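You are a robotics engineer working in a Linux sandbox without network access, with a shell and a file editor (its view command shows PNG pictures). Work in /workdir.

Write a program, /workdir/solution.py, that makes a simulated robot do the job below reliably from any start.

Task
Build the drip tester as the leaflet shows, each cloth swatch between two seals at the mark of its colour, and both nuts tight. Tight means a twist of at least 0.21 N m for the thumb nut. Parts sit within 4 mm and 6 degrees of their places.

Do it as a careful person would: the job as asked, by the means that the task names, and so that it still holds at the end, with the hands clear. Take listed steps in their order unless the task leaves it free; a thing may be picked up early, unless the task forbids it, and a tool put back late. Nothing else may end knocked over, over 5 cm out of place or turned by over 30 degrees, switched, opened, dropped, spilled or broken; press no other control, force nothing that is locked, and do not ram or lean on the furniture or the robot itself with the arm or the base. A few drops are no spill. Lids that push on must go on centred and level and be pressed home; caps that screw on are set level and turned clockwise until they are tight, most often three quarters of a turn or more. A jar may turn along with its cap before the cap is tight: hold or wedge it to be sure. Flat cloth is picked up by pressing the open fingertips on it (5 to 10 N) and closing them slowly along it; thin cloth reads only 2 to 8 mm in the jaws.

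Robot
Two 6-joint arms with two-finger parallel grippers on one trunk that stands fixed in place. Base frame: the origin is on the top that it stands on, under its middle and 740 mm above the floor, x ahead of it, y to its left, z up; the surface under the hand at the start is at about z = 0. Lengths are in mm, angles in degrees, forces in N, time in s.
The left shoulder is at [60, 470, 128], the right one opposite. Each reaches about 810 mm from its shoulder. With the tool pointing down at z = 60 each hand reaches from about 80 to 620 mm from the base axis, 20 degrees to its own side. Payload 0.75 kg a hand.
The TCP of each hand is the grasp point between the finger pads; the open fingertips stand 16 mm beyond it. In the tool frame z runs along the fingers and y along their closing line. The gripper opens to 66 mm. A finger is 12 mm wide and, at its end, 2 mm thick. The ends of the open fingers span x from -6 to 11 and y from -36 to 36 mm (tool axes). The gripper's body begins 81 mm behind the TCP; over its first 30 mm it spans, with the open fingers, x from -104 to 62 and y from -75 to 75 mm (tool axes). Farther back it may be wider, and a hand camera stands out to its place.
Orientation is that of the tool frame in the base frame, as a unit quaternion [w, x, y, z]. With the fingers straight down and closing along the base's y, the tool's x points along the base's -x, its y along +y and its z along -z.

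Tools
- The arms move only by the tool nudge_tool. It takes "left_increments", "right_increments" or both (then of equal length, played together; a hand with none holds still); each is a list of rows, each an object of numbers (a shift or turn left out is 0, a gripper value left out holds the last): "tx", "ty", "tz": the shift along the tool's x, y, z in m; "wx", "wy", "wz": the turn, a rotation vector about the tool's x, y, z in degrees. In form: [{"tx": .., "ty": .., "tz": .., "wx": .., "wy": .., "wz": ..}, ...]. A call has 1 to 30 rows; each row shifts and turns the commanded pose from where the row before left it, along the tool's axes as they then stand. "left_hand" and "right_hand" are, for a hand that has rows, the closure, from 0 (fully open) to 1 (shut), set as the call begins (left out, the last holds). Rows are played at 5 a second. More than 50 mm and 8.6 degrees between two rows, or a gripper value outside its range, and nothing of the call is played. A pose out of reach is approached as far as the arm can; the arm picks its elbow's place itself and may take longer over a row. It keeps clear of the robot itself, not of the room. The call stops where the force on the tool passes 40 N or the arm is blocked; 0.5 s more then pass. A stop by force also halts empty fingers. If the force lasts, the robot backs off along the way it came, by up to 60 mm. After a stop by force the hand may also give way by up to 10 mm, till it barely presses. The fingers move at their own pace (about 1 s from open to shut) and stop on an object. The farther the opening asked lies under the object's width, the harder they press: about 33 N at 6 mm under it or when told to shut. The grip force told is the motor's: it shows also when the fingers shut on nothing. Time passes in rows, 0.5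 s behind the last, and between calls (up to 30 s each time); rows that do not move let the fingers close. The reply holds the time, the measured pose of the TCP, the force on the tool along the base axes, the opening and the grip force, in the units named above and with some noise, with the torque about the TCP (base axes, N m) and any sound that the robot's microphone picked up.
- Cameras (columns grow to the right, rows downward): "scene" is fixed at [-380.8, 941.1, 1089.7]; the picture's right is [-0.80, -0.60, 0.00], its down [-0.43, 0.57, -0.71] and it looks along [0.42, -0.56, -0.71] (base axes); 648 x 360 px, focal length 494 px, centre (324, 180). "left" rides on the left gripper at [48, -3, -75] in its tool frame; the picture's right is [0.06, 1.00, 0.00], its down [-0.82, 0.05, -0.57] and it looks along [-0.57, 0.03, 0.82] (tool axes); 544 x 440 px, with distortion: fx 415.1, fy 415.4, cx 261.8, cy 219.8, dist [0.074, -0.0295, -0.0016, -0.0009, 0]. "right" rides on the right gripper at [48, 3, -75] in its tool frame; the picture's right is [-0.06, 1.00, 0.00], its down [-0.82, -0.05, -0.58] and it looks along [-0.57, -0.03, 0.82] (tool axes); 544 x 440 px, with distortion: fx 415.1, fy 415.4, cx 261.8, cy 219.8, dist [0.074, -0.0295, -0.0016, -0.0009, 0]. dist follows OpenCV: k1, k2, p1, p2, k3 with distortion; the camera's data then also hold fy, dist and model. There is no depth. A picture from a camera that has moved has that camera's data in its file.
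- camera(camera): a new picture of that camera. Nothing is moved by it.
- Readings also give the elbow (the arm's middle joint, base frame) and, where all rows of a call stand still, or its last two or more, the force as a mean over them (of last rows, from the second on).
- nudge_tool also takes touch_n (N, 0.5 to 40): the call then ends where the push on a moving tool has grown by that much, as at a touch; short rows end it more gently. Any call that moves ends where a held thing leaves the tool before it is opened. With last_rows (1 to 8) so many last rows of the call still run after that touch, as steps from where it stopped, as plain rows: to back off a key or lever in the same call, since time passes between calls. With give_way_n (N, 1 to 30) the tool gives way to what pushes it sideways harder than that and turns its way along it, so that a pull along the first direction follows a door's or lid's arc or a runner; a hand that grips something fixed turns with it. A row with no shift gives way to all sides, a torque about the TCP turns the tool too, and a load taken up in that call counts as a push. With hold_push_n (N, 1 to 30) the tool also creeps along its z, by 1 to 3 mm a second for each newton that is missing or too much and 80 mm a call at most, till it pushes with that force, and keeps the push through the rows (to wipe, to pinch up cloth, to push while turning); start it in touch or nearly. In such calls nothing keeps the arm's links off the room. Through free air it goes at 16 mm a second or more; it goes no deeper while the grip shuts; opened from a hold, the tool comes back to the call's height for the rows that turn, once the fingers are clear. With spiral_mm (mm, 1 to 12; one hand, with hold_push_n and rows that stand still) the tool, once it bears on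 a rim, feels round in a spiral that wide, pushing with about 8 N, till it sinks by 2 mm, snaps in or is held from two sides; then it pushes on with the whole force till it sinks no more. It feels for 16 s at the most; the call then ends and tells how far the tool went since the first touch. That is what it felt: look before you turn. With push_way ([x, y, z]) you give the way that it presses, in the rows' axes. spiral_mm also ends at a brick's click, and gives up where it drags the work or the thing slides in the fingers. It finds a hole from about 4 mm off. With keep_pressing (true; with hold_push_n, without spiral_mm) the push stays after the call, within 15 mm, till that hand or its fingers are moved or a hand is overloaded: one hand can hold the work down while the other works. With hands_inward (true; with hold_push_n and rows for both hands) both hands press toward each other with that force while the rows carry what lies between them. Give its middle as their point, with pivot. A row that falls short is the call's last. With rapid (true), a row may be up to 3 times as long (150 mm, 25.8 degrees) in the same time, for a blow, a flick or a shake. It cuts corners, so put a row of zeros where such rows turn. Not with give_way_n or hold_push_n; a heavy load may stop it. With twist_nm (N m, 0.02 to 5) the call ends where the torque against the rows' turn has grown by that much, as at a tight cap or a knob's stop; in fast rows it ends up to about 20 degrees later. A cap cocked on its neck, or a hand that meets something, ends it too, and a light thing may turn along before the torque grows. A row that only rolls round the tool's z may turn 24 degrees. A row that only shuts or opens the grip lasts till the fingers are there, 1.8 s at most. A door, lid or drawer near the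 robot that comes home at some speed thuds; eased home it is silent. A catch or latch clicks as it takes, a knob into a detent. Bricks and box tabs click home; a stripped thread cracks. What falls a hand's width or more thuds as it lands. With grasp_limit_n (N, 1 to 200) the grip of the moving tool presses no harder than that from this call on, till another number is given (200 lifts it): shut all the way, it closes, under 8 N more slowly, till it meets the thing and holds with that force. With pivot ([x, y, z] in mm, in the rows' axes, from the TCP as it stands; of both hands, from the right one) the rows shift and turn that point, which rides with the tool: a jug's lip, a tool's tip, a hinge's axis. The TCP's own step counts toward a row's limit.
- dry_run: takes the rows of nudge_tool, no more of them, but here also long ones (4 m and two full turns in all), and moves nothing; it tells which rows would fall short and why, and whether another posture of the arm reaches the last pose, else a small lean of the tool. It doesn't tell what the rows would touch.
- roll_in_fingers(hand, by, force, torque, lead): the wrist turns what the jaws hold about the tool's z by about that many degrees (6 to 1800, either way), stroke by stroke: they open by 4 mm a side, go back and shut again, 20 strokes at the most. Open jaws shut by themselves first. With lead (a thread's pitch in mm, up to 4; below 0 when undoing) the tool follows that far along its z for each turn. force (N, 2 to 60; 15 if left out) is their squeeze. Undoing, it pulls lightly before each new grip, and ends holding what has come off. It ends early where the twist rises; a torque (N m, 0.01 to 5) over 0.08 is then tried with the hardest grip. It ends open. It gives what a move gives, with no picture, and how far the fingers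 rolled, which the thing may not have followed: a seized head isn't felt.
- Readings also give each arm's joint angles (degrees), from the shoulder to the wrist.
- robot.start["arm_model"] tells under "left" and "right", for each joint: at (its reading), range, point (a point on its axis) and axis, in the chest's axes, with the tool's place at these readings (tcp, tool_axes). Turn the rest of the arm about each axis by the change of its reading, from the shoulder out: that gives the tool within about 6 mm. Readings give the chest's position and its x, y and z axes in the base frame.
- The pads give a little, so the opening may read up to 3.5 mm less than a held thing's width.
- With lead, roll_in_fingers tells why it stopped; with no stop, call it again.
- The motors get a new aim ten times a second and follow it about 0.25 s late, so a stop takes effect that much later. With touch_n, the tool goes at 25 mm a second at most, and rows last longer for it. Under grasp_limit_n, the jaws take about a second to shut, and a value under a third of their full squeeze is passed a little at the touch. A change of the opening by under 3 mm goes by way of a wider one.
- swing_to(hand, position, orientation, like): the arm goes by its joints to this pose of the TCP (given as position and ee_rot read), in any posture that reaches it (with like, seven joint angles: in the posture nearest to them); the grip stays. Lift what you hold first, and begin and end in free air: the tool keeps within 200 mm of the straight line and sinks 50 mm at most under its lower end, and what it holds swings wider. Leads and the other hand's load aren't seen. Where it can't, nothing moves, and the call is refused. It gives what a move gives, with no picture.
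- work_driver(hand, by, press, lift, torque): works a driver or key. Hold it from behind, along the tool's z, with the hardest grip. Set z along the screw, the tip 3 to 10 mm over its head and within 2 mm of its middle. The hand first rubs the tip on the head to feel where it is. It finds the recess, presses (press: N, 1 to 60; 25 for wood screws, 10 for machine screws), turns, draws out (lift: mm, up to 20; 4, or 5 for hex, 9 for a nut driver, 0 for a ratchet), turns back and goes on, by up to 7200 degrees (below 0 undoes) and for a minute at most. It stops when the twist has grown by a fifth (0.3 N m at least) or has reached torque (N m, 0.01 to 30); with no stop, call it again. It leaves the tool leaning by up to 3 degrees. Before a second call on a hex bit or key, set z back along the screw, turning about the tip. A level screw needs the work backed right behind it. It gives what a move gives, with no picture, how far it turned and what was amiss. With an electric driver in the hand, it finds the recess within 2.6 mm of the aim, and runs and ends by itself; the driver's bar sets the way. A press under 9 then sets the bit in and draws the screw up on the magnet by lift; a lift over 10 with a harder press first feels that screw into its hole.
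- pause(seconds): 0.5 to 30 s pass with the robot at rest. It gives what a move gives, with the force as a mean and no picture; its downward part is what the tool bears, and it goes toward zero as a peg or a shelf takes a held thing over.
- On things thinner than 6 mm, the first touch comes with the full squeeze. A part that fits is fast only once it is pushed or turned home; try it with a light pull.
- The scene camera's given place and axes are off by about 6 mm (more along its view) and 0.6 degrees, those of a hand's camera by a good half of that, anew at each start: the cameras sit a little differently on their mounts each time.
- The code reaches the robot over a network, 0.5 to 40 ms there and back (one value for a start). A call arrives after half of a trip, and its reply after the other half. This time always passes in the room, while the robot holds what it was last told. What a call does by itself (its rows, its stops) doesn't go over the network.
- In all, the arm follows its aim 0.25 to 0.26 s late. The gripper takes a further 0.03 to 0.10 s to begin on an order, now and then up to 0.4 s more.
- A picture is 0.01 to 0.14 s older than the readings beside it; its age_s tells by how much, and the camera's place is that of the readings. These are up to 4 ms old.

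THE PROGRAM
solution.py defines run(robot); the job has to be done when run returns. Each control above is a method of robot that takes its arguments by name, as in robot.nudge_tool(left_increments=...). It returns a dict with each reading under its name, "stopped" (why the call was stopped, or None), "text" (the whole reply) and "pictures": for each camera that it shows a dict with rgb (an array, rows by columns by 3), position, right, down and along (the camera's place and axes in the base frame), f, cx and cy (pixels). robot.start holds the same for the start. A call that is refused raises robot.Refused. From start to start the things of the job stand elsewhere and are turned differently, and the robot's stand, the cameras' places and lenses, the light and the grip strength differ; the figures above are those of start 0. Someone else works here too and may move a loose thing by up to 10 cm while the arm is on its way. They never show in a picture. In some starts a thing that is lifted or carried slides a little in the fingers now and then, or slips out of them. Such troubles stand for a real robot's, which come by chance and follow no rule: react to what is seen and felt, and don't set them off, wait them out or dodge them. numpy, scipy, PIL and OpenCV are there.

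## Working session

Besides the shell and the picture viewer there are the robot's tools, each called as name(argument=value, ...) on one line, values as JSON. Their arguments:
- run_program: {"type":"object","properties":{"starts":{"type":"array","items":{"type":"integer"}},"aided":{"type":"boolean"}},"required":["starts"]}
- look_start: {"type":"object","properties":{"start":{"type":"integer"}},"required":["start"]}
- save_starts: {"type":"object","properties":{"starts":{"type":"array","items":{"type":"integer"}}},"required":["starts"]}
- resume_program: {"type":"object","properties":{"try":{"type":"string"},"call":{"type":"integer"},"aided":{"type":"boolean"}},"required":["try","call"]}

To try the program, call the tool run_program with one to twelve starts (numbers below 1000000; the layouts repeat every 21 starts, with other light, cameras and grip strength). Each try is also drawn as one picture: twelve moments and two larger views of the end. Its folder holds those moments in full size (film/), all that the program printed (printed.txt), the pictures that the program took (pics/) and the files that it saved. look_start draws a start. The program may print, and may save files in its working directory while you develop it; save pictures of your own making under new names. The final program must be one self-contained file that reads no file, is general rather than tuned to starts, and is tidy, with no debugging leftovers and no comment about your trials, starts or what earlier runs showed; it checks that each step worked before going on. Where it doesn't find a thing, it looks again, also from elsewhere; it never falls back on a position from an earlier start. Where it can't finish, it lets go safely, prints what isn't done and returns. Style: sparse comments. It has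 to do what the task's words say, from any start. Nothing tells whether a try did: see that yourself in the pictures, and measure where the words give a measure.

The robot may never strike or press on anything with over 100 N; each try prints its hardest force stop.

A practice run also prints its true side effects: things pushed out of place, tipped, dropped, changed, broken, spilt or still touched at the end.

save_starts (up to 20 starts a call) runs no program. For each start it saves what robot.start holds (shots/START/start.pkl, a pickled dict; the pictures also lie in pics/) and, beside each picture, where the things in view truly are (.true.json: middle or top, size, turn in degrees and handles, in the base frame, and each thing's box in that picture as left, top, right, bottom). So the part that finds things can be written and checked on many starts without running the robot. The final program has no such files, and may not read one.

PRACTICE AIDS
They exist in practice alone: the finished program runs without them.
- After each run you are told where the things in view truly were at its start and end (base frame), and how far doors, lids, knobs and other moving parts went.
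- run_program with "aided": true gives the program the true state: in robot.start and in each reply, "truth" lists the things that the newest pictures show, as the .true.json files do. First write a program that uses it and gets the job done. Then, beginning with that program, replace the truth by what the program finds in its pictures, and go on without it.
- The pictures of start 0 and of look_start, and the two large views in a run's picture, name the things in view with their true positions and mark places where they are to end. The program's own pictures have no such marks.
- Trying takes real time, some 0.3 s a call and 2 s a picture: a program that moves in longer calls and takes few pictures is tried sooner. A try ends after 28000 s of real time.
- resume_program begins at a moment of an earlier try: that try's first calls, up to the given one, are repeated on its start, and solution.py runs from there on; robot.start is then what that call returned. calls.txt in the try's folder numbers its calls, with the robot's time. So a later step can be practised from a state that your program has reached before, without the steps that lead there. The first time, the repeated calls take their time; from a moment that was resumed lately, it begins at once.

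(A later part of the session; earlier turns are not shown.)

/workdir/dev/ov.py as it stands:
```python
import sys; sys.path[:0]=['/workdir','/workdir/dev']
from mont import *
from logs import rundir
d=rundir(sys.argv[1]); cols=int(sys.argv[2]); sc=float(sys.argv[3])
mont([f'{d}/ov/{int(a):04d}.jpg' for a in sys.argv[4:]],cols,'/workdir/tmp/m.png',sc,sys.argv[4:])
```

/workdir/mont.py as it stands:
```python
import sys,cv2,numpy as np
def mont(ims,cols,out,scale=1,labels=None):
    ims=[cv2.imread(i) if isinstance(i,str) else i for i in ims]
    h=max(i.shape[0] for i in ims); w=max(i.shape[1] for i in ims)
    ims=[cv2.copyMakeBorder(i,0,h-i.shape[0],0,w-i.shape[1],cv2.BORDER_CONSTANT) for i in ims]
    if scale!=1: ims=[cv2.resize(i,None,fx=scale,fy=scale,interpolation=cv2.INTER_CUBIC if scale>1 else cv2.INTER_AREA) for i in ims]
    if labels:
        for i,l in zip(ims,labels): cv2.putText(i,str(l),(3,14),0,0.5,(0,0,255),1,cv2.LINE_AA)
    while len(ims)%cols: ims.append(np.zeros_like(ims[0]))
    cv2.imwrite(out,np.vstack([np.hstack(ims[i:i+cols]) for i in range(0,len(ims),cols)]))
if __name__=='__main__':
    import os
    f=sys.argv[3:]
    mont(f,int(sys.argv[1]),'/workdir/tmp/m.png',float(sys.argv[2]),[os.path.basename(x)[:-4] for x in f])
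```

```bash
cd /workdir; cat src/h_job.py
```

```text
# --------------------------------------------------------------------- job

SURVEY = [(400, 82), (400, 58), (400, 34), (400, 10), (400, -14), (150, -20), (150, 25), (150, 70)]
STROKE, TWIST = 163.0, 0.26
PATIENCE = 16


class Seat:
    """Where a thing belongs on its support, or on the table. It is guided over the last `depth` mm."""

    def __init__(self, kind, under, place, depth=0.0, play=2.0):
        self.kind, self.under, self.place, self.depth, self.play = kind, under, place, depth, play
        self.thing, self.done, self.guides = None, False, ()

    @property
    def support(self):
        return self.under.thing if isinstance(self.under, Seat) else self.under

    @property
    def pose(self):
        pose = self.support.pose @ self.place if self.support else self.place
        if self.guides:
            a, b = (apply(inv(pose) @ seat.thing.pose, seat.kind.height * UP) * [1, 1, 0] for seat in self.guides)
            pose = pose @ frame((a + b) / 2, rot_z(heading(b - a)))
        return pose


def seats_on(under, kinds, x, z, entry, play):
    return [Seat(kind, under, frame([end * x, 0, z]), entry - z, play) for kind, end in zip(kinds, ENDS)]


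def leaflet_steps(base):
    lower = seats_on(base, [LOWER], 0, FLOOR + 50, ROD_TOP, 1.7)
    upper = seats_on(base, [UPPER], 0, FLOOR + 84.5, ROD_TOP, 1.6)
    tubes = seats_on(upper[0], [TUBE] * 2, STATION, 10, 28, 1.3)
    yoke = seats_on(upper[0], [YOKE], 0, 120, 130, 1.0)
    yoke[0].guides = tubes
    return [seats_on(base, [SLEEVE] * 2, ROD, FLOOR, ROD_TOP, 1.3),
            seats_on(base, [CUP] * 2, STATION, FLOOR, FLOOR + 2.6, 2.0),
            lower,
            seats_on(lower[0], [SEAL] * 2, STATION, 10, 29.7, 0.7),
            seats_on(lower[0], [BLUE_HOOP, ORANGE_HOOP], STATION, 18, 29.7, 0.7),
            seats_on(lower[0], [SEAL] * 2, STATION, 26, 29.7, 0.7),
            upper,
            seats_on(base, [NUT] * 2, ROD, FLOOR + 95, ROD_TOP, 1.0),
            tubes,
            yoke,
            seats_on(yoke[0], [FUNNEL] * 2, STATION, 1.5, 17, 2.0)]


class Job:
    def __init__(self, robot):
        self.robot, self.world, self.steps = robot, World(), None
        self.arms = [Arm(robot, self.world.belief, name) for name in SIDE]
        self.working, self.shunted = None, collections.Counter()

    # Moving and looking

    def rest_pose(self, arm, radius=300, inward=0, tilt=0):
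        azimuth = SIDE[arm.name] * inward
        return tool_pose(SHOULDER[arm.name] * [1, 1, 0] + rot_z(azimuth) @ [radius, 0, 260], azimuth, tilt)

    def look(self, arm):
        self.world.see(arm.picture())

    def travel(self, arm, pose, opening=OPEN):
        if self.working not in (arm, None):
            self.park()
        self.working = arm
        goal = arm.joints_for(pose)
        if goal is None:
            raise Trouble("out of reach")
        if not arm.aim_known:
            arm.renew_aim()
        load = arm.held and (arm.held.kind, inv(arm.pose) @ arm.held.pose)
        arm.follow(route(arm, Room(self.world), goal, load), **({} if load else arm.closure(opening)))

    def park(self):
        if self.working:
            self.travel(self.working, self.rest_pose(self.working))
        self.working = None

    def survey(self):
        views = []
        for arm in self.arms:
            arm.renew_aim()
            arm.follow([inverse(arm.name, self.rest_pose(arm))])
        for arm in self.arms:
            taken = []
            for radius, inward in SURVEY:
                arm.follow([inverse(arm.name, self.rest_pose(arm, radius, inward, -13))])
                taken.append(arm.picture())
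            arm.follow([inverse(arm.name, self.rest_pose(arm))])
            self.world.calibrate(arm, taken)
            views += taken
        postures = [arm.q for arm in self.arms]
        self.world.survey(views)
        for arm, q in zip(self.arms, postures):
            arm.q = q

    def vantage(self, point, avoid):
        """An arm and a pose from which its camera looks down on a point, unlike the poses to avoid."""
        ways = []
        for arm, tilt, turn, height in itertools.product(self.arms, (0, 20, 40), (0, -40, 40), (220, 290)):
            rotation = tool_pose(point, heading(point - SHOULDER[arm.name]) + turn, tilt)[:3, :3]
            sight = rotation @ [-0.42, 0, 0.9]
            pose = frame(point + sight * height / sight[2], rotation)
            cost = strain(arm.joints_for(pose))
            if cost is not None and all(norm(pose[:3, 3] - other[:3, 3]) > 45 for other in avoid):
                ways.append((cost + tilt / 20 + abs(turn) / 40 + height / 100 + (arm is not self.working), arm, pose))
        room = Room(self.world)
        for _, arm, pose in sorted(ways, key=lambda way: way[0]):
            load = arm.held and (arm.held.kind, inv(arm.pose) @ arm.held.pose)
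            if room.clearance(arm, pose, arm.joints_for(pose), OPEN, load) > 25:
                return arm, pose
        return None, None

    def search(self, kinds, rounds=2):
        """Looks round where things of these kinds were last seen, then all over the table."""
        gone = [thing.pose[:3, 3] * [1, 1, 0] for kind in kinds for thing in self.world.all_of(kind) if thing.lost]
        points = [point + rot_z(turn) @ [far, 0, 0] for point in gone for far, turn in
                  [(0, 0), (90, 0), (90, 120), (90, 240)]]
        grid = [np.array([x, y, 0.0]) for x in (60, 250, 440, 620) for y in range(-600, 601, 200)]
        points += sorted(grid, key=lambda point: min([norm(point - place) for place in gone] or [point[1]])) * rounds
        tried = []
        for point in points:
            if not set(kinds) & set(self.world.missing()):
                return
            arm, pose = self.vantage(point, tried)
            if arm:
                tried.append(pose)
                self.travel(arm, pose)
                self.look(arm)

    # Handling

    def pick(self, thing, transfer):
        arm, kind, start = transfer.arm, thing.kind, thing.pose
        clear = overlap(kind, transfer.relative)

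        def target(back):
            return backed(thing.pose @ frame(rotation=rot_z(transfer.turn)) @ inv(transfer.relative), back)

        for move, back in ((lambda pose: self.travel(arm, pose, kind.opening), HOVER), (arm.straight, 8)):
            move(target(clear + back))
            self.look(arm)
            if thing.lost or norm(thing.pose[:3, 3] - start[:3, 3]) > 25:
                raise Trouble(f"the {kind.name} is not where it was")
        self.world.failed.append(target(0))
        arm.straight(target(clear + 2), stride=5)
        arm.settle(target(clear + 2), PAD, [1.8, 1.8, 4, 2, 2, 2])
        arm.straight(target(0), stride=8)
        arm.settle(target(0), PAD, [2, 2, 1.5, 2, 2, 2], tries=2)
        if norm(arm.miss(target(0), PAD)[:3]) > 6:
            raise Trouble(f"the fingers don't get to the {kind.name}")
        relative = inv(arm.pose) @ thing.pose
        arm.jaws(0)
        if not arm.grips(kind):
            raise Trouble(f"the fingers missed the {kind.name}")
        self.world.failed.pop()
        relative[1, 3] -= apply(relative, kind.grip * UP)[1]
        thing.put(arm, frame(PAD), frame(-PAD) @ relative, [1, 0.3, 1, 1, 2, 1])
        arm.held = thing
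        arm.straight(shifted(arm.pose, LIFT * UP))

    def place(self, arm, seat):
        thing, kind = arm.held, arm.held.kind
        turn = seat_turn(arm, Room(self.world), seat)[1]
        if turn is None:
            raise Trouble(f"no way to set the {kind.name} down")
        start, offset = seat.pose, np.zeros(3)

        def target(rise):
            return shifted(seat.pose @ frame(rotation=rot_z(turn)), rise * UP + offset) @ inv(thing.pose) @ arm.pose

        def check():
            self.look(arm)
            if seat.support and (seat.support.lost or norm(seat.pose[:3, 3] - start[:3, 3]) > 25):
                raise Trouble(f"the {seat.support.kind.name} is not where it was")

        self.travel(arm, target(seat.depth + LIFT))
        check()
        across = max(0.8 * seat.play, 1)
        tolerances = [across, across, 4, 1.5, 1.5, 8 if kind.round else across / (kind.high[0] * DEG)]
        entered = max(seat.depth - 8, -3)
        for attempt in range(6):
            arm.straight(target(seat.depth + 11))
            check()
            offset = rot_z(90 * attempt) @ [across * (attempt > 1), 0, 0]
            arm.straight(target(seat.depth + 4), stride=5)
            arm.settle(target(seat.depth + 4), (inv(arm.pose) @ thing.pose)[:3, 3], tolerances)
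            log("  homed", arm.miss(target(seat.depth + 4), (inv(arm.pose) @ thing.pose)[:3, 3]).round(2))
            arm.straight(target(entered), stride=4, touching=True)
            log("  rise", apply(inv(seat.pose), thing.pose[:3, 3]), entered)
            if thing.pose[2, 3] - seat.pose[2, 3] < max(entered + 4.5, 1.5):
                break
        else:
            self.world.failed.append(target(0))
            raise Trouble(f"the {kind.name} does not go in")
        offset = np.zeros(3)
        if entered > -3 and seat.support and kind is not NUT:
            arm.straight(target(-3), stride=10, touching=True)
            log("  rise", apply(inv(seat.pose), thing.pose[:3, 3]))
        self.release(arm, seat)

    def release(self, arm, seat):
        thing, kind = arm.held, arm.held.kind
        clear = overlap(kind, inv(arm.pose) @ thing.pose)
        arm.relax()
        arm.jaws(kind.width + 6)
        arm.held, thing.dropped, seat.thing = None, False, thing
        if seat.support:
            thing.put(seat.support, seat.place, frame(), np.array([0.7, 0.7, 0.3, 0.5, 0.5, 0.3 * (not kind.round)]) * seat.play)
        else:
            anchor = frame(seat.place[:3, 3] * [1, 1, 0])
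            thing.put(None, anchor, inv(anchor) @ seat.place, [2, 2, 0, 0, 0, 2 * (not kind.round)])
        if seat.support and kind is NUT:
            thing.put(seat.support, shifted(seat.place, 8 * UP), frame(), [0.4, 0.4, 3, 0.3, 0.3, 0])
            return self.screw_down(arm, seat)
        arm.straight(backed(arm.pose, clear + HOVER))
        self.look(arm)
        seat.done = True

    def screw_down(self, arm, seat):
        """Runs a nut down its rod in long strokes, then turns it slowly till it is tight."""
        opening, ahead = NUT.width + 12, SIDE[arm.name]

        def over(tips, yaw=None, x=0.0):
            yaw = heading(-arm.pose[:3, 0]) if yaw is None else yaw
            return tool_pose(apply(seat.pose, (16 + tips) * UP), yaw) @ frame([-x, 0, 0])

        def come_down(yaw, x):
            arm.jaws(opening)
            arm.straight(shifted(arm.pose, 20 * UP))
            self.travel(arm, over(28, yaw, x), opening)
            self.look(arm)
            for tips, stride in ((17, 12), (4.5, 5)):
                arm.straight(over(tips, yaw, x), stride)
                arm.settle(over(tips, yaw, x), PAD, [1.5, 1.5, 1.5 + tips / 8, 1.5, 1.5, 9])

        outward = heading(seat.pose[:3, 3] - SHOULDER[arm.name])
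        arm.jaws(opening)
        for _ in range(14):
            arm.roll(-ahead * STROKE, 23.5, opening)
            arm.settle(over(5.5), PAD, [1.8, 1.8, 2.5, 1.5, 1.5, 9])
            seated = arm.roll(ahead * STROKE, 23.5, 0, twist_nm=0.15)
            log("  stroke", seated, arm.q[5], arm.width, apply(inv(arm.pose), seat.pose[:3, 3]))
            if seated:
                break
            if not arm.grips(NUT):
                come_down(outward, 0)
        seat.thing.put(seat.support, seat.place, frame(), [0.4, 0.4, 2, 0.3, 0.3, 0])
        for twist in np.linspace(TWIST, 0.22, 4):
            come_down(outward + 30, 2.5)
            tight = arm.roll(arm.aim[5] + ahead * 60, 3, 0, twist_nm=twist, pivot=[2.5, 0, 0]) and arm.grips(NUT)
            log("  tight", tight, twist, arm.q[5], arm.width, apply(inv(arm.pose), seat.pose[:3, 3]))
            if tight:
                break
        arm.jaws(opening)
        arm.straight(shifted(arm.pose, 35 * UP))
        self.look(arm)
        if not tight:
            raise Trouble("the nut is not tight")
        seat.done = True

    def recover(self):
        """Finds out whether the hand still holds its thing, and gets it clear."""
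        arm = self.working
        if arm is None:
            return
        if arm.held and not arm.grips(arm.held.kind):
            thing, arm.held = arm.held, None
            thing.put(None, frame(thing.pose[:3, 3] * [1, 1, 0]), frame(), np.zeros(6))
            thing.lost = thing.dropped = True
        if not arm.held:
            arm.jaws(arm.width + 10)
        for pose in [backed(arm.pose, 45)] * (not arm.held) + [shifted(arm.pose, 30 * UP), backed(arm.pose, 20)]:
            with contextlib.suppress(Trouble):
                return arm.straight(pose)

    # Choosing

    def loose(self, kind):
        return [thing for thing in self.world.all_of(kind)
                if not thing.lost and thing.parent in (None, *self.world.all_of(BLOCK))]

    def spots(self, thing, room, badness):
        """Free places to set a thing down, the best first."""
        kind, base = thing.kind, self.world.all_of(BASE)[0]
        turned = rot_z(0 if kind.round else heading(base.pose[:3, 0]))
        places = [frame([x, y, 0], turned) for x in range(60, 620, 20) for y in range(-600, 601, 20)]
        ranked = []
        for place in sorted(places, key=lambda place: badness(place[:3, 3])):
            gap = room.gap_around(kind, place) if self.world.on_table(apply(place, kind.shape.cloud), 30) else 0
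            if gap > 12:
                ranked.append((badness(place[:3, 3]) + 3 * max(0, 45 - gap), place))
            if len(ranked) == 60:
                break
        holes = [seat for block in self.loose(BLOCK) for seat in seats_on(block, [FUNNEL] * 2, STATION, 10.5, 26, 2.0)
                 if kind is FUNNEL and not thing.parent and room.gap_around(kind, seat.pose, above=30) > 5]
        places = [place for _, place in sorted(ranked, key=lambda pair: pair[0])[:5]]
        if kind.round and kind.rests and tipping(thing.pose) > 30:
            places += [frame(place[:3, 3], rot_z(heading(place[:3, 3] - shoulder))) @ kind.resting(kind.rests[0])
                       for place in places[:2] for shoulder in SHOULDER.values()]
        return holes + [Seat(kind, None, place) for place in places]

    def ways_to(self, thing, seat, room):
        """Moves (cost, thing, transfer, seat) that take a thing to its seat or to a place on the way."""
        transfer = best_transfer(self.arms, room, thing.kind, thing.pose, seat)
        yield transfer.cost, thing, transfer, seat
        between = self.spots(thing, room, lambda p: max(norm(p - s) for s in SHOULDER.values()) + max(0, 170 - norm(p)))
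        for spot in between + (self.spots_near(thing, room) if tipping(thing.pose) > 30 else []):
            transfer = best_transfer(self.arms, room, thing.kind, thing.pose, spot)
            if transfer.arm:
                onward = best_transfer(self.arms, room, thing.kind, spot.pose, seat)
                yield 4 + transfer.cost / 2 + onward.cost + 3 * (thing.kind is FUNNEL and not spot.support), thing, transfer, spot

    def spots_near(self, thing, room):
        here = thing.pose[:3, 3]
        return self.spots(thing, room, lambda p: abs(norm(p - here) - 130) / 3
                          + abs(min(norm(p - shoulder) for shoulder in SHOULDER.values()) - 400) / 2)

    def next_move(self, seats):
        """The thing to take, how, and where to: its seat, a place on the way, or out of another's way."""
        options = [(thing, seat) for seat in seats for thing in self.loose(seat.kind)]
        if not options:
            raise Trouble(f"no {seats[0].kind.name} is to be found")
        ways = [self.ways_to(thing, seat, Room(self.world, [thing])) for thing, seat in options]
        best = cheapest([next(way) for way in ways])
        if best[0] > 9:
            best = cheapest([best, *itertools.chain(*ways)])
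        if best[0] < 16:
            return best[1:]
        hindrances = []
        for (thing, seat), kind in itertools.product(options, KINDS):
            for other in self.loose(kind) if kind.width else ():
                gap = min(shadow_gap(thing.kind, pose, apply(other.pose, kind.shape.cloud)) for pose in (thing.pose, seat.pose))
                if other is not thing and gap < 30 + kind.height / 2 and self.shunted[other] < 2:
                    cost = cheapest(self.ways_to(thing, seat, Room(self.world, [thing, other])))[0]
                    hindrances.append((min(cost, 40) + gap / 20, other))
        for cost, other in sorted(hindrances, key=lambda pair: pair[0]):
            room = Room(self.world, [other])
            for spot in self.spots_near(other, room) if cost + 5 < best[0] else ():
                transfer = best_transfer(self.arms, room, other.kind, other.pose, spot)
                if transfer.arm:
                    self.shunted[other] += 1
                    return other, transfer, spot
        if best[0] < np.inf:
            return best[1:]
        raise Trouble(f"the {seats[0].kind.name} can't be got at")

    def put_down(self, arm, seats):
        """Takes what a hand holds to one of the seats, or else to a free place."""
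        room = Room(self.world)
        own = [seat for seat in seats if seat.kind is arm.held.kind and not seat.thing]
        cost, seat = cheapest([(np.inf, None)] + [(seat_turn(arm, room, seat)[0], seat) for seat in own])
        if cost == np.inf:
            cost, seat = cheapest([(seat_turn(arm, room, spot)[0] + k, spot) for k, spot in enumerate(self.spots_near(arm.held, room))])
        self.place(arm, seat)

    def advance(self, seats, afresh):
        """Makes one move toward filling these seats."""
        self.search([BASE])
        for arm in self.arms:
            if arm.held:
                return self.put_down(arm, [] if afresh else seats)
        for seat in seats:
            if seat.thing and seat.kind is NUT:
                return self.screw_down(min(self.arms, key=lambda arm: norm(seat.pose[:3, 3] - SHOULDER[arm.name])), seat)
        self.search([seat.kind for seat in seats])
        thing, transfer, seat = self.next_move(seats)
        self.pick(thing, transfer)
        self.place(transfer.arm, seat)

    def build(self):
        if not self.steps:
            self.survey()
            self.search([kind for kind in KINDS if kind.width or kind is BASE], rounds=1)
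            if not self.loose(BASE):
                raise Trouble("the base is not to be found")
            self.steps = leaflet_steps(self.loose(BASE)[0])
        for step in self.steps:
            moves = troubles = 0
            while seats := [seat for seat in step if not seat.done]:
                moves += 1
                if moves > PATIENCE:
                    raise Trouble(f"the {seats[0].kind.name} did not go on in {PATIENCE} moves")
                try:
                    self.advance(seats, afresh=troubles > 2)
                except Trouble:
                    troubles += 1
                    self.recover()
        self.park()


def run(robot):
    Job(robot).build()
```

```bash
cd /workdir; cat dev/b1.py dev/rec.py dev/logs.py; sed -n '/MOVE.*white plate/,$p' runs/017_start19/trace.txt | head -50 | cut -c1-200; ls runs/017_start19/ck
```

```text
import lib,harness
from lib import *
for run in sys.argv[1:]:
    d=rundir(run); print(run,end=' ')
    for f in sorted(glob.glob(d+'/ck/0*.pkl'))[:22]:
        j=harness.restore(f); b=j.world.all_of(BASE)[0]; print('%s:%.1f,%.1f,%.1f'%(f[-7:-4],*b.pose[:2,3],heading(b.pose[:3,0])),end=' ')
    print()
import pickle as _pk, time as _tm
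class Rec:
    def __init__(s,robot):
        s.r=robot; s.start=robot.start; s.Refused=robot.Refused; s.f=open('log.pkl','wb'); s.n=0; s.clock=0; s.deadline=_tm.time()+3000; s.w('start',{},robot.start,0)
    def w(s,name,kw,r,dt):
        r=dict(r); s.clock=r.get("clock",s.clock)
        if r.get('pictures'): r['pictures']={k:{a:b for a,b in v.items() if a!='rgb'} for k,v in r['pictures'].items()}
        _pk.dump((s.n,name,kw,r,dt),s.f); s.f.flush(); s.n+=1
    def __getattr__(s,name):
        def f(**kw):
            t=_tm.time()
            if t>s.deadline: raise SystemExit
            try: r=getattr(s.r,name)(**kw)
            except s.Refused as e:
                s.w(name,kw,{'refused':str(e)},0); raise
            s.w(name,kw,r,_tm.time()-t); return r
        return f
import pickle,glob,cv2,os
def rundir(n):
    n=str(n).split("_"); return glob.glob(f"/workdir/runs/{int(n[0]):03d}_start"+(n[1] if len(n)>1 else "*"))[0]
def load(n,rgb=True):
    d=rundir(n); out=[]
    with open(d+'/log.pkl','rb') as f:
        while True:
            try: out.append(pickle.load(f))
            except EOFError: break
    files=sorted(glob.glob(d+'/pics/*.png'),key=lambda f:int(os.path.basename(f).split('_')[0]))
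    first=int(os.path.basename(files[0]).split('_')[0])
    st=[f for f in files if int(os.path.basename(f).split('_')[0])==first]; rest=files[len(st):]
    for k,name,kw,r,dt in out:
        for c,p in (r.get('pictures') or {}).items():
            f=[x for x in st if x.endswith(c+'.png')][0] if k==0 else (rest.pop(0) if rest else None)
            p['file']=f
            if rgb and f: p['rgb']=cv2.imread(f)[:,:,::-1].copy()
    return out
 136 MOVE t=202 real=259 white plate [430. 222.   0.] left cost 0.4 tilt 10 turn 180 -> base [ 0.   0.  63.4]
 136  pick
 137   l to [430.1 232.3  78.6] miss [-0.2 -2.7 -0.6  0.  -0.2 -0.5] F [ 0. -0. -0.]
 138   look base:0.88 whit:0.96 
 139   l to [430.  228.4  56.9] miss [-0.2 -1.3  0.8  0.1 -0.4 -0. ] F [0. 0. 1.]
 140   look base:0.87 whit:0.96 
 141   l to [430.  227.4  51. ] miss [ 0.8 -0.5  0.4 -0.2 -0.   0. ] F [0. 0. 1.]
 142   l to [430.  221.7  18.7] miss [-0.3 -0.6  0.9 -0.2  0.1 -0.1] F [0. 0. 1.]
 143   jaws 0 -> 55.6 
 144   l to [430.6 222.   42.5] miss [ 0.6 -0.3  1.8 -0.4 -0.1  0.1] F [ 1. -1. -3.]
 144  place
 145   l to [288.2  39.  169.7] miss [ 3.6  1.6 -0.2 -0.2  0.1  0.5] F [-2.  3. -2.]
 146   look whit:0.89 held [ 0.64  0.03 -0.36 -0.01  0.1   0.03]
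 147   l to [288.   38.1 155.5] miss [-0.  -1.2  0.2 -0.2  0.1  0. ] F [-1. -0. -1.]
 148   look whit:0.91 yoke:0.54 held [ 0.67  0.04 -0.39 -0.03  0.12  0.03]
 149   l to [288.   38.  148.5] miss [-0.5 -0.4  0.4 -0.3  0.1 -0. ] F [ 0. -1. -2.]
 149   homed [-0.47 -0.49  0.44 -0.35  0.06 -0.02]
 150   l to [288.   38.  136.5] miss [-0.6  1.  -8.8  0.9  0.4 -0.2] F [-2.  3. 12.]
 150   rise [ 1.03  0.69 64.43] 55.6
 151   l to [288.   38.  155.5] miss [-1.6 -0.3 -0.4 -0.1  0.1  0.1] F [-1.  2. -2.]
 152   look whit:0.88 yoke:0.57 held [ 0.67  0.03 -0.41 -0.03  1.02  0.06]
 153   l to [288.   38.2 148.5] miss [ 0.1 -0.2  0.4  0.1  0.2  0. ] F [ 1. -3. -2.]
 153   homed [ 0.09 -0.23  0.38  0.06  0.16  0.04]
 154   l to [288.   38.2 136.5] miss [-0.9  0.5 -8.6  1.   0.3 -0.1] F [-1.  1. 12.]
 154   rise [ 0.61  0.94 64.18] 55.6
 155   l to [288.   38.2 155.5] miss [-0.2 -0.7  0.1  0.1 -0.   0. ] F [-1.  4. -2.]
 156   look whit:0.89 yoke:0.52 held [ 0.64  0.03 -0.36 -0.03  2.11  0.09]
 157   l to [286.7  38.4 148.5] miss [-0.6 -0.5  0.6  0.1  0.1  0.1] F [ 2. -3. -2.]
 157   homed [-0.65 -0.51  0.56  0.11  0.06  0.06]
 158   l to [286.7  38.4 136.5] miss [-1.3  2.2 -8.8  0.9  0.4 -0.1] F [ 0.  1. 10.]
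 158   rise [ 2.32  0.14 64.39] 55.6
 159   l to [286.7  38.4 155.5] miss [-0.1  0.3 -1.   0.2  0.1 -0.1] F [-0.  0. -1.]
 160   look whit:0.87 yoke:0.57 held [ 0.59  0.03 -0.31 -0.02  3.09  0.13]
 161   l to [288.   37.2 148.6] miss [-1.1  0.1 -0.3  0.   0.2 -0.1] F [ 0. -1. -1.]
 161   homed [-1.11  0.13 -0.31  0.04  0.22 -0.13]
 162   l to [288.   37.2 136.6] miss [-2.1  1.2 -8.4  0.8  0.6 -0.4] F [-1.  2.  8.]
 162   rise [ 2.59  2.32 63.95] 55.6
 163   l to [288.   37.2 155.6] miss [1.6 0.7 0.6 0.1 0.  0.4] F [ 1. -0. -4.]
 164   look whit:0.88 yoke:0.50 held [ 0.53  0.03 -0.24  0.01  4.1   0.15]
 165   l to [289.4  38.8 148.6] miss [-0.8  1.5  0.4  0.1 -0.1 -0. ] F [ 2. -3. -1.]
 166   l to [289.4  38.8 148.6] miss [-0.8 -0.5  0.6  0.1 -0.1 -0. ] F [ 1. -3. -1.]
 166   homed [-0.76 -0.51  0.64  0.09 -0.06 -0.03]
 167   l to [289.4  38.8 136.6] miss [-2.9  0.6 -8.5  0.5  0.5 -0. ] F [-0.  2. 11.]
 167   rise [ 0.47  4.36 64.08] 55.6
 168   l to [289.4  38.8 155.6] miss [-0.7 -0.1  0.3  0.1  0.1 -0. ] F [ 1.  1. -3.]
 169   look whit:0.92 yoke:0.53 held [ 0.44  0.03 -0.23 -0.    4.73  0.18]
 170   l to [288.   40.4 148.6] miss [-1.2  0.5 -0.2 -0.1  0.1 -0.2] F [ 1. -3. -2.]
 171   l to [288.   40.4 148.6] miss [-0.8 -0.4 -0.6  0.2  0.2 -0.1] F [ 2. -3. -1.]
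 171   homed [-0.86 -0.34 -0.64  0.15  0.18 -0.11]
 172   l to [288.   40.4 136.6] miss [-1.5  1.4 -8.7  0.8  0.5 -0.3] F [-1.  2. 11.]
0048.pkl
0068.pkl
0088.pkl
0114.pkl
0136.pkl
0173.pkl
0174.pkl
0175.pkl
0176.pkl
0177.pkl
0178.pkl
0179.pkl
```

```bash
cd /workdir; export OMP_NUM_THREADS=1 OPENBLAS_NUM_THREADS=1; cd dev; python b1.py 17_19 17_13 17_16 17_20 17_22 17_17| cut -c1-420; cd ..; python dev/ov.py 17_19 2 0.7 135 138 140 146
```

```text
17_19 048:295.0,37.3,-93.0 068:295.3,37.4,-93.0 088:295.2,37.8,-93.0 114:295.1,38.1,-92.9 136:295.2,38.5,-93.0 173:288.0,37.9,-93.1 174:288.0,37.9,-93.1 175:288.0,37.9,-93.1 176:288.0,37.9,-93.1 177:288.0,37.9,-93.1 178:288.0,37.9,-93.1 179:288.0,37.9,-93.1 
17_13 066:300.1,52.1,-91.3 086:299.9,52.0,-91.3 105:299.6,52.2,-91.3 161:299.7,51.9,-91.4 162:299.7,51.9,-91.4 163:299.7,51.9,-91.4 176:299.7,51.9,-91.3 197:300.3,52.1,-91.5 223:300.0,51.9,-91.4 260:291.2,53.2,-91.5 261:291.2,53.2,-91.5 262:291.2,53.2,-91.5 263:291.2,53.2,-91.5 264:291.2,53.2,-91.5 
17_16 038:283.7,1.0,-90.2 070:284.2,1.5,-90.0 093:283.6,2.5,-90.2 134:283.5,3.1,-90.1 135:283.5,3.1,-90.1 136:283.5,3.1,-90.1 151:283.7,3.4,-90.1 179:283.6,3.7,-90.2 202:283.6,3.5,-90.1 241:275.3,5.5,-90.4 242:275.3,5.5,-90.4 243:275.3,5.5,-90.4 259:284.2,3.3,-90.2 283:283.8,3.9,-90.1 304:283.6,3.6,-90.1 331:283.7,3.2,-90.2 353:283.5,3.2,-90.2 372:283.5,3.5,-90.2 391:283.4,3.3,-90.2 409:283.3,3.3,-90.2 446:275.5,2.7,
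17_20 038:301.4,-97.8,-86.8 058:301.5,-97.5,-86.9 081:301.6,-98.1,-86.8 122:301.3,-98.1,-86.9 130:301.3,-98.1,-86.9 158:301.4,-98.3,-86.8 180:301.5,-98.1,-86.8 214:301.4,-98.2,-86.8 233:301.2,-98.5,-86.7 254:301.1,-98.5,-86.8 265:301.1,-98.3,-86.8 305:301.2,-98.0,-86.8 327:301.2,-97.9,-86.8 353:301.2,-98.3,-86.8 375:301.2,-98.5,-86.8 414:294.2,-96.6,-86.5 415:294.2,-96.6,-86.5 416:294.2,-96.6,-86.5 431:294.2,-96.6,-8
17_22 038:280.1,91.5,-95.5 057:279.9,91.8,-95.5 087:279.7,91.5,-95.5 116:279.7,91.5,-95.5 134:279.7,91.4,-95.5 171:274.8,92.5,-95.9 172:274.8,92.5,-95.9 173:274.8,92.5,-95.9 188:274.8,92.5,-95.9 214:279.7,91.4,-95.5 234:279.7,91.3,-95.5 253:279.8,91.0,-95.6 274:279.8,90.9,-95.6 294:279.9,91.0,-95.5 335:278.4,77.4,-95.4 345:278.4,77.6,-95.4 374:278.3,77.6,-95.4 393:279.7,90.8,-95.5 436:265.8,91.5,-95.0 437:265.8,91.5,
17_17 048:303.7,-33.9,-92.9 070:303.5,-34.0,-93.1 089:303.5,-33.9,-93.0 111:303.4,-34.2,-93.0 130:303.2,-34.4,-93.1 150:303.1,-34.4,-93.0 169:303.1,-34.6,-93.0 188:303.1,-34.6,-93.0 212:303.0,-34.7,-93.0 231:303.0,-34.6,-93.0 250:303.1,-34.6,-93.0 268:303.1,-34.6,-93.0 289:303.2,-34.6,-93.1 339:303.2,-34.6,-93.1 380:303.2,-34.6,-93.1 434:303.6,-34.6,-93.0 458:303.4,-34.9,-93.1 480:303.3,-35.2,-93.2 500:303.3,-35.2,-9[ WARN:0@0.008] global loadsave.cpp:275 findDecoder imread_('/workdir/runs/017_start19/ov/0135.jpg'): can't open/read file: check file path/integrity
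Traceback (most recent call last):
  File "/workdir/dev/ov.py", line 5, in <module>
    mont([f'{d}/ov/{int(a):04d}.jpg' for a in sys.argv[4:]],cols,'/workdir/tmp/m.png',sc,sys.argv[4:])
    ~~~~^^^^^^^^^^^^^^^^^^^^^^^^^^^^^^^^^^^^^^^^^^^^^^^^^^^^^^^^^^^^^^^^^^^^^^^^^^^^^^^^^^^^^^^^^^^^^^
  File "/workdir/mont.py", line 4, in mont
    h=max(i.shape[0] for i in ims); w=max(i.shape[1] for i in ims)
  File "/workdir/mont.py", line 4, in <genexpr>
    h=max(i.shape[0] for i in ims); w=max(i.shape[1] for i in ims)
          ^^^^^^^
AttributeError: 'NoneType' object has no attribute 'shape'
```

View /workdir/tmp/m.png

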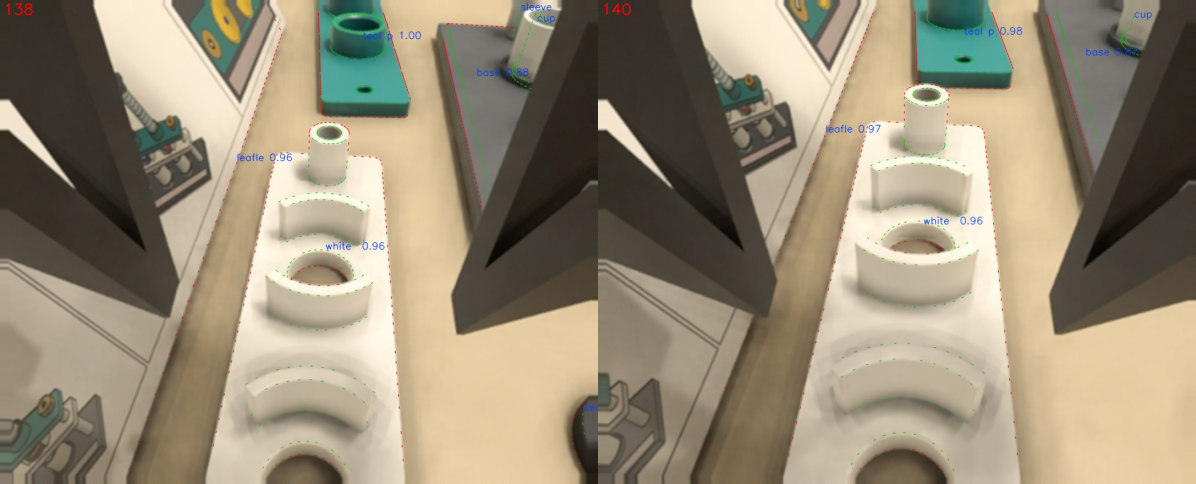

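```bash
cd /workdir; python -c "
import cv2
a=cv2.imread('runs/017_start19/ov/0138.jpg'); print(a.shape)
b=cv2.imread('runs/017_start13/ov/0225.jpg')
cv2.imwrite('tmp/m.png',cv2.resize(a[0:520,700:1088],None,fx=2,fy=2,interpolation=cv2.INTER_CUBIC))
"; ls runs/017_start19/pics | head -60 | tr '\n' ' '
```

```text
(880, 1088, 3)
000_left.json 000_left.png 000_right.json 000_right.png 000_scene.json 000_scene.png 007_left.json 007_left.png 010_left.json 010_left.png 012_left.json 012_left.png 014_left.json 014_left.png 017_left.json 017_left.png 019_left.json 019_left.png 021_left.json 021_left.png 024_left.json 024_left.png 028_right.json 028_right.png 030_right.json 030_right.png 032_right.json 032_right.png 035_right.json 035_right.png 037_right.json 037_right.png 039_right.json 039_right.png 042_right.json 042_right.png 044_right.json 044_right.png 049_right.json 049_right.png 051_right.json 051_right.png 053_right.json 053_right.png 056_right.json 056_right.png 058_right.json 058_right.png 062_left.json 062_left.png 064_left.json 064_left.png 072_left.json 072_left.png 074_left.json 074_left.png 082_left.json 082_left.png 085_left.json 085_left.png 
```

View /workdir/tmp/m.png

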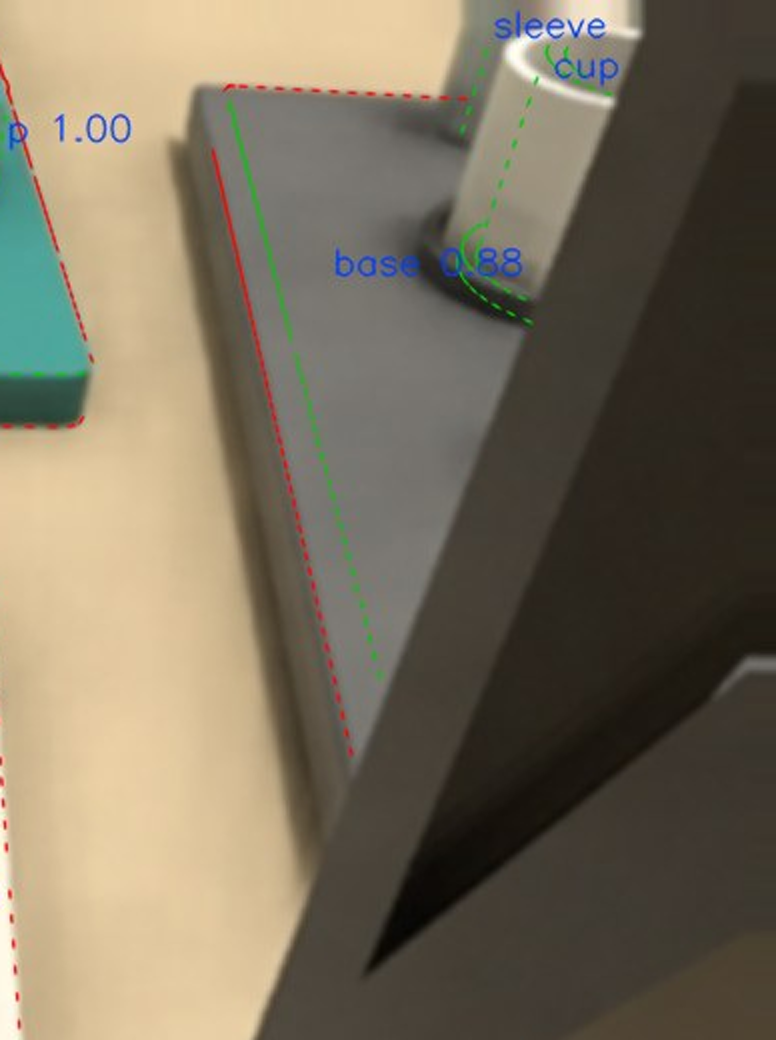

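```bash
cd /workdir; for s in 12 15 18 20; do echo "== $s"; grep -E "MOVE|TROUBLE|END" runs/017_start$s/trace.txt | head -48 | cut -c1-130; done
```

```text
== 12
  39 MOVE t=48 real=80 sleeve [442.  72.   0.] left cost 0.7 tilt 10 turn 315 -> base [106.6   0.   13.4]
  61 MOVE t=88 real=118 sleeve [210. 287.   0.] left cost 0.2 tilt 10 turn 315 -> table [260.  20.   0.]
  79 MOVE t=113 real=146 sleeve [261.  21.   0.] right cost 0.7 tilt 10 turn 75 -> base [-106.6    0.    13.4]
  91 TROUBLE the right arm was stopped: stopped in row 1 (right hand): the held thing left the tool; the commanded pose is now the
  96 MOVE t=138 real=175 sleeve [ 255. -158.    1.] right cost 1.8 tilt 10 turn 300 -> base [-106.6    0.    13.4]
 132 MOVE t=186 real=238 cup [370.  -9.   0.] right cost 0.0 tilt 10 turn 60 -> base [40.   0.  13.4]
 150 MOVE t=208 real=262 cup [455. 139.   0.] left cost 3.0 tilt 20 turn 315 -> base [-40.    0.   13.4]
 178 MOVE t=237 real=295 white plate [114. 172.   0.] right cost 3.5 tilt 20 turn 0 -> base [ 0.   0.  63.4]
 209 MOVE t=278 real=351 seal [365.  92.   0.] left cost 2.7 tilt 20 turn 315 -> white plate [40.  0. 10.]
 230 MOVE t=308 real=383 seal [220. 129.   0.] right cost 2.3 tilt 10 turn 75 -> white plate [-40.   0.  10.]
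 260 MOVE t=344 real=426 orange hoop [ 279. -473.    0.] right cost 0.7 tilt 10 turn 0 -> white plate [40.  0. 18.]
 279 MOVE t=371 real=457 blue hoop [ 171. -575.    0.] right cost 1.4 tilt 0 turn 315 -> white plate [-40.   0.  18.]
 281 TROUBLE the blue hoop is not where it was
 284 MOVE t=380 real=465 blue hoop [ 204. -595.    0.] right cost 0.7 tilt 10 turn 330 -> white plate [-40.   0.  18.]
 284 TROUBLE no free way
 286 MOVE t=384 real=468 blue hoop [ 204. -595.    0.] right cost 0.7 tilt 10 turn 330 -> white plate [-40.   0.  18.]
 288 TROUBLE the blue hoop is not where it was
 290 MOVE t=390 real=474 blue hoop [ 250. -624.    0.] right cost 0.7 tilt 10 turn 330 -> white plate [-40.   0.  18.]
 299 TROUBLE the right arm was stopped: stopped in row 13 (right hand): the held thing left the tool; the commanded pose is now th
 306 MOVE t=411 real=494 blue hoop [ 343. -582.   -1.] right cost 0.8 tilt 10 turn 345 -> white plate [-40.   0.  18.]
 330 MOVE t=435 real=536 seal [394. 407.   0.] left cost 2.6 tilt 20 turn 15 -> white plate [40.  0. 26.]
 353 MOVE t=467 real=576 seal [287. 286.   0.] left cost 6.0 tilt 30 turn 255 -> white plate [-40.   0.  26.]
 372 MOVE t=497 real=608 teal plate [ 404. -228.    0.] right cost 5.5 tilt 30 turn 180 -> base [ 0.   0.  97.9]
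 397 MOVE t=539 real=648 nut [ 301. -338.    0.] right cost 0.0 tilt 0 turn 30 -> base [-106.6    0.   108.4]
 453 MOVE t=642 real=798 nut [ 187. -492.    0.] right cost 2.2 tilt 20 turn 345 -> table [280. -20.   0.]
 474 MOVE t=674 real=825 nut [280. -20.   0.] right cost 0.0 tilt 0 turn 45 -> base [106.6   0.  108.4]
 526 MOVE t=778 real=988 tube [ 471. -245.    0.] right cost 0.0 tilt 0 turn 30 -> teal plate [-40.   0.  10.]
 550 MOVE t=805 real=1026 tube [ 196. -361.    0.] right cost 0.0 tilt 0 turn 45 -> teal plate [40.  0. 10.]
 573 MOVE t=834 real=1079 yoke [ 480. -520.    0.] right cost 1.0 tilt 20 turn 180 -> teal plate [  0.   0. 120.]
 616 TROUBLE the yoke does not go in
 617 TROUBLE no free way
 618 TROUBLE no free way
 629 MOVE t=907 real=1229 yoke [ 382. -282.    0.] right cost 2.5 tilt 20 turn 0 -> teal plate [  0.   0. 120.]
 670 TROUBLE the yoke does not go in
 670 END t=956 real=1380
== 15
  40 MOVE t=51 real=83 sleeve [499. 365.   0.] left cost 0.7 tilt 10 turn 345 -> base [-106.6    0.    13.4]
  61 MOVE t=88 real=115 sleeve [196. 110.   0.] right cost 1.1 tilt 10 turn 75 -> base [106.6   0.   13.4]
  90 MOVE t=123 real=155 cup [166. -32.   0.] right cost 0.0 tilt 10 turn 75 -> base [-40.    0.   13.4]
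  92 TROUBLE the cup is not where it was
  98 MOVE t=131 real=166 cup [204.  60.   0.] right cost 0.0 tilt 10 turn 75 -> base [-40.    0.   13.4]
 109 TROUBLE the right arm was stopped: stopped in row 1 (right hand): the held thing left the tool; the commanded pose is now the
 264 MOVE t=381 real=437 cup [ 61. 268.   0.] left cost 2.6 tilt 20 turn 270 -> base [40.   0.  13.4]
 306 TROUBLE the cup does not go in
 480 MOVE t=679 real=745 cup [ 179. -122.    0.] right cost 0.8 tilt 10 turn 60 -> base [40.   0.  13.4]
 526 TROUBLE the cup does not go in
 694 MOVE t=988 real=1044 cup [ 181. -119.    0.] right cost 0.8 tilt 10 turn 60 -> base [40.   0.  13.4]
 853 TROUBLE no cup is to be found
 993 TROUBLE no cup is to be found
1133 TROUBLE no cup is to be found
1273 TROUBLE no cup is to be found
1367 END t=2060 real=2402
== 18
 108 MOVE t=137 real=187 sleeve [194.  89.   0.] right cost 0.6 tilt 10 turn 75 -> base [106.6   0.   13.4]
 135 MOVE t=169 real=225 sleeve [ 54. -61.   0.] right cost 3.0 tilt 10 turn 90 -> base [-106.6    0.    13.4]
 158 MOVE t=198 real=260 cup [140. -78.   0.] right cost 0.0 tilt 10 turn 75 -> base [-40.    0.   13.4]
 177 MOVE t=221 real=287 cup [148. 258.   0.] left cost 4.3 tilt 30 turn 300 -> base [40.   0.  13.4]
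 218 MOVE t=279 real=360 white plate [410.  27.   0.] right cost 1.1 tilt 10 turn 180 -> base [ 0.   0.  63.4]
 256 MOVE t=311 real=397 seal [293.  76.   0.] right cost 1.6 tilt 10 turn 105 -> white plate [-40.   0.  10.]
 280 MOVE t=334 real=426 seal [199. 174.   0.] right cost 6.0 tilt 30 turn 75 -> white plate [40.  0. 10.]
 301 MOVE t=363 real=460 blue hoop [  84. -186.    0.] right cost 0.6 tilt 10 turn 90 -> white plate [-40.   0.  18.]
 324 MOVE t=398 real=501 orange hoop [ 361. -586.    0.] right cost 0.7 tilt 10 turn 345 -> white plate [40.  0. 18.]
 344 MOVE t=424 real=543 seal [305. 166.   0.] left cost 1.3 tilt 10 turn 315 -> white plate [-40.   0.  26.]
 366 MOVE t=455 real=578 seal [200. 351.   0.] left cost 6.9 tilt 30 turn 45 -> white plate [40.  0. 26.]
 375 TROUBLE the left arm was stopped: stopped in row 7 (left hand): the held thing left the tool; the commanded pose is now the m
 404 MOVE t=479 real=604 seal [202. 343.  -1.] left cost 2.1 tilt 20 turn 330 -> table [140.  20.   0.]
 441 TROUBLE the seal does not go in
 442 TROUBLE no way to set the seal down
 443 TROUBLE no way to set the seal down
 444 TROUBLE no way to set the seal down
 445 TROUBLE no way to set the seal down
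 446 TROUBLE no way to set the seal down
 447 TROUBLE no way to set the seal down
 447 TROUBLE out of reach
 447 END t=539 real=661
== 20
  39 MOVE t=50 real=83 sleeve [ 163. -155.    0.] right cost 0.6 tilt 10 turn 75 -> base [106.6   0.   13.4]
  58 MOVE t=86 real=117 sleeve [542. 230.   0.] left cost 0.7 tilt 10 turn 330 -> base [-106.6    0.    13.4]
 101 MOVE t=118 real=163 cup [87. 89.  0.] right cost 0.1 tilt 10 turn 120 -> base [-40.    0.   13.4]
 122 MOVE t=154 real=203 cup [125. 347.   0.] left cost 4.7 tilt 30 turn 180 -> base [40.   0.  13.4]
 128 TROUBLE the left arm was stopped: out of reach
 133 MOVE t=170 real=220 cup [125. 346.   0.] left cost 4.7 tilt 30 turn 60 -> base [40.   0.  13.4]
 158 MOVE t=211 real=268 white plate [419.  10.   0.] right cost 0.9 tilt 10 turn 180 -> base [ 0.   0.  63.4]
 188 MOVE t=246 real=315 seal [298. 233.   0.] left cost 1.8 tilt 10 turn 315 -> white plate [-40.   0.  10.]
 214 MOVE t=284 real=357 seal [322.  83.   0.] left cost 6.5 tilt 30 turn 270 -> white plate [40.  0. 10.]
 233 MOVE t=309 real=391 blue hoop [ 343. -306.    0.] right cost 0.6 tilt 10 turn 30 -> white plate [-40.   0.  18.]
 254 MOVE t=339 real=425 orange hoop [ 270. -329.    0.] right cost 0.7 tilt 10 turn 30 -> white plate [40.  0. 18.]
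 263 TROUBLE the right arm was stopped: stopped in row 13 (right hand): the held thing left the tool; the commanded pose is now th
 285 MOVE t=360 real=460 orange hoop [ 298. -253.   -1.] right cost 7.5 tilt 40 turn 300 -> table [160. -20.   0.]
 305 MOVE t=402 real=507 orange hoop [161. -19.   0.] right cost 0.7 tilt 10 turn 75 -> white plate [40.  0. 18.]
 330 MOVE t=434 real=549 seal [216. 340.   0.] left cost 1.2 tilt 10 turn 315 -> white plate [-40.   0.  26.]
 353 MOVE t=467 real=582 seal [332. 144.   0.] left cost 6.4 tilt 30 turn 270 -> white plate [40.  0. 26.]
 375 MOVE t=495 real=609 teal plate [ 424. -288.    0.] right cost 0.5 tilt 10 turn 0 -> base [ 0.   0.  97.9]
 413 TROUBLE the teal plate does not go in
 414 TROUBLE no free way
 415 TROUBLE no free way
 434 MOVE t=571 real=702 teal plate [160. -98.   0.] right cost 1.3 tilt 10 turn 180 -> base [ 0.   0.  97.9]
 481 TROUBLE the teal plate does not go in
 498 MOVE t=650 real=795 teal plate [161. -99.   0.] right cost 1.6 tilt 10 turn 180 -> base [ 0.   0.  97.9]
 534 TROUBLE the teal plate does not go in
 551 MOVE t=709 real=878 teal plate [ 160. -100.    0.] right cost 2.8 tilt 10 turn 180 -> base [ 0.   0.  97.9]
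 593 TROUBLE the teal plate does not go in
 612 MOVE t=783 real=974 teal plate [160. -99.   0.] right cost 3.1 tilt 10 turn 180 -> base [ 0.   0.  97.9]
 646 TROUBLE the teal plate does not go in
 646 END t=826 real=1063
```

```bash
cd /workdir; awk '$1>=526 && $1<=670' runs/017_start12/trace.txt | grep -vE " (l|r) to " | cut -c1-190 | head -70
```

```text
 526 MOVE t=778 real=988 tube [ 471. -245.    0.] right cost 0.0 tilt 0 turn 30 -> teal plate [-40.   0.  10.]
 526  pick
 529   look  
 531   look  
 535   jaws 0 -> 29.3 
 536  place
 538   look base:0.63 whit:0.87 teal:0.46 tube:0.80 held [ 0.35 -0.02  0.67  0.52  0.35 -0.02]
 540   look base:0.62 whit:0.38 teal:0.35 tube:0.92 held [ 0.43 -0.04  0.62  0.54  0.35 -0.01]
 542   homed [-0.    0.13  0.51 -0.09  0.22  0.01]
 543   rise [-0.63 -0.1   9.96] 10
 544   rise [ 0.29 -1.52 -0.21]
 544  release
 546   jaws 36 -> 36.0 
 548   look base:0.88 teal:0.92 tube:0.76 
 548   SEATED [-0.1  0.6  0.1  0.6  0.2  0. ] 0.7647058823529411
 550 MOVE t=805 real=1026 tube [ 196. -361.    0.] right cost 0.0 tilt 0 turn 45 -> teal plate [40.  0. 10.]
 550  pick
 552   look base:0.38 whit:0.89 teal:1.00 nut:0.67 
 554   look base:0.62 whit:0.73 teal:0.88 nut:0.00 
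 558   jaws 0 -> 28.4 
 559  place
 562   look base:0.76 teal:0.42 tube:0.71 held [-0.12 -0.03  0.04  0.06 -0.01 -0.  ]
 564   look base:0.78 teal:0.55 tube:0.86 held [-0.16 -0.04  0.08  0.08  0.04 -0.  ]
 567   homed [ 0.3   0.9  -0.17  0.    0.16  0.  ]
 568   rise [ 0.87 -0.34  9.19] 10
 569   rise [0.38 0.03 0.25]
 569  release
 571   jaws 36 -> 35.6 
 573   look base:0.77 teal:0.64 tube:0.36 nut:0.57 
 573   SEATED [-0.  0.  0. -0.  0. -0.] 0.36
 573 MOVE t=834 real=1079 yoke [ 480. -520.    0.] right cost 1.0 tilt 20 turn 180 -> teal plate [  0.   0. 120.]
 573  pick
 575   look yoke:0.85 
 577   look yoke:0.91 
 583   jaws 0 -> 41.4 
 584  place
 586   look yoke:0.50 held [ 0.63  0.11 -0.44 -0.12 -0.74 -0.22]
 588   look yoke:0.48 held [ 0.63  0.11 -0.44 -0.12 -0.74 -0.22]
 592   homed [-0.03 -0.45 -2.49 -0.47  0.22  0.37]
 593   rise [ 3.01 -0.75 11.09] 2
 595   look yoke:0.53 held [ 0.16  0.09 -0.34 -0.04 -0.16 -0.25]
 598   homed [-0.31 -0.32  0.17  0.28 -0.12 -0.05]
 599   rise [ 1.48  0.32 10.96] 2
 601   look yoke:0.48 held [ 0.16  0.09 -0.34 -0.04 -0.16 -0.25]
 602   homed [-0.03 -0.41  0.12  0.16  0.09 -0.09]
 603   rise [ 2.75  1.03 10.78] 2
 605   look yoke:0.61 held [ 0.11  0.08 -0.45  0.05  0.12 -0.34]
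 606   homed [ 0.05  0.35 -0.2  -0.3   0.09 -0.18]
 607   rise [ 2.74 -0.15 11.13] 2
 609   look yoke:0.48 held [ 0.11  0.08 -0.45  0.05  0.12 -0.34]
 610   homed [-0.   -0.71 -0.4  -0.12  0.22  0.07]
 611   rise [ 4.62 -1.61 11.1 ] 2
 613   look yoke:0.56 held [ 0.13  0.07 -0.42  0.08  0.48 -0.34]
 615   homed [ 0.29 -0.42 -0.61 -0.25 -0.01  0.03]
 616   rise [ 4.53 -1.41  7.73] 2
 616 TROUBLE the yoke does not go in
 616  recover
 617  put_down
 617  place
 617 TROUBLE no free way
 617  recover
 618  put_down
 618  place
 618 TROUBLE no free way
 618  recover
 619  put_down
 619  place
 621   look base:0.61 yoke:0.70 held [-1.17 -0.05 -0.26 -0.14  9.12 -0.05]
 623   look base:0.58 yoke:0.70 seal:0.78 held [-1.17 -0.06 -0.29 -0.14  9.12 -0.06]
 624   homed [-0.23  0.86  1.26  0.38  0.3   0.06]
```

```bash
cd /workdir; python dev/ov.py 17_12 3 0.55 548 562 573 577 586 588 613 621 636 2>&1 | tail -1; ls runs/017_start12/ov | tail -15 | tr '\n' ' '; ls runs/017_start12
```

```text
AttributeError: 'NoneType' object has no attribute 'shape'
0605.jpg 0609.jpg 0613.jpg 0621.jpg 0623.jpg 0629.jpg 0631.jpg 0633.jpg 0639.jpg 0641.jpg 0645.jpg 0650.jpg 0657.jpg 0662.jpg 0667.jpg calls.txt
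ck
film
film.png
log.pkl
ov
pics
printed.txt
solution.py
trace.txt
```

```bash
cd /workdir; python dev/ov.py 17_12 3 0.55 548 562 573 577 586 588 613 621 639 2>&1 | tail -1
```

```text
(no output)
```

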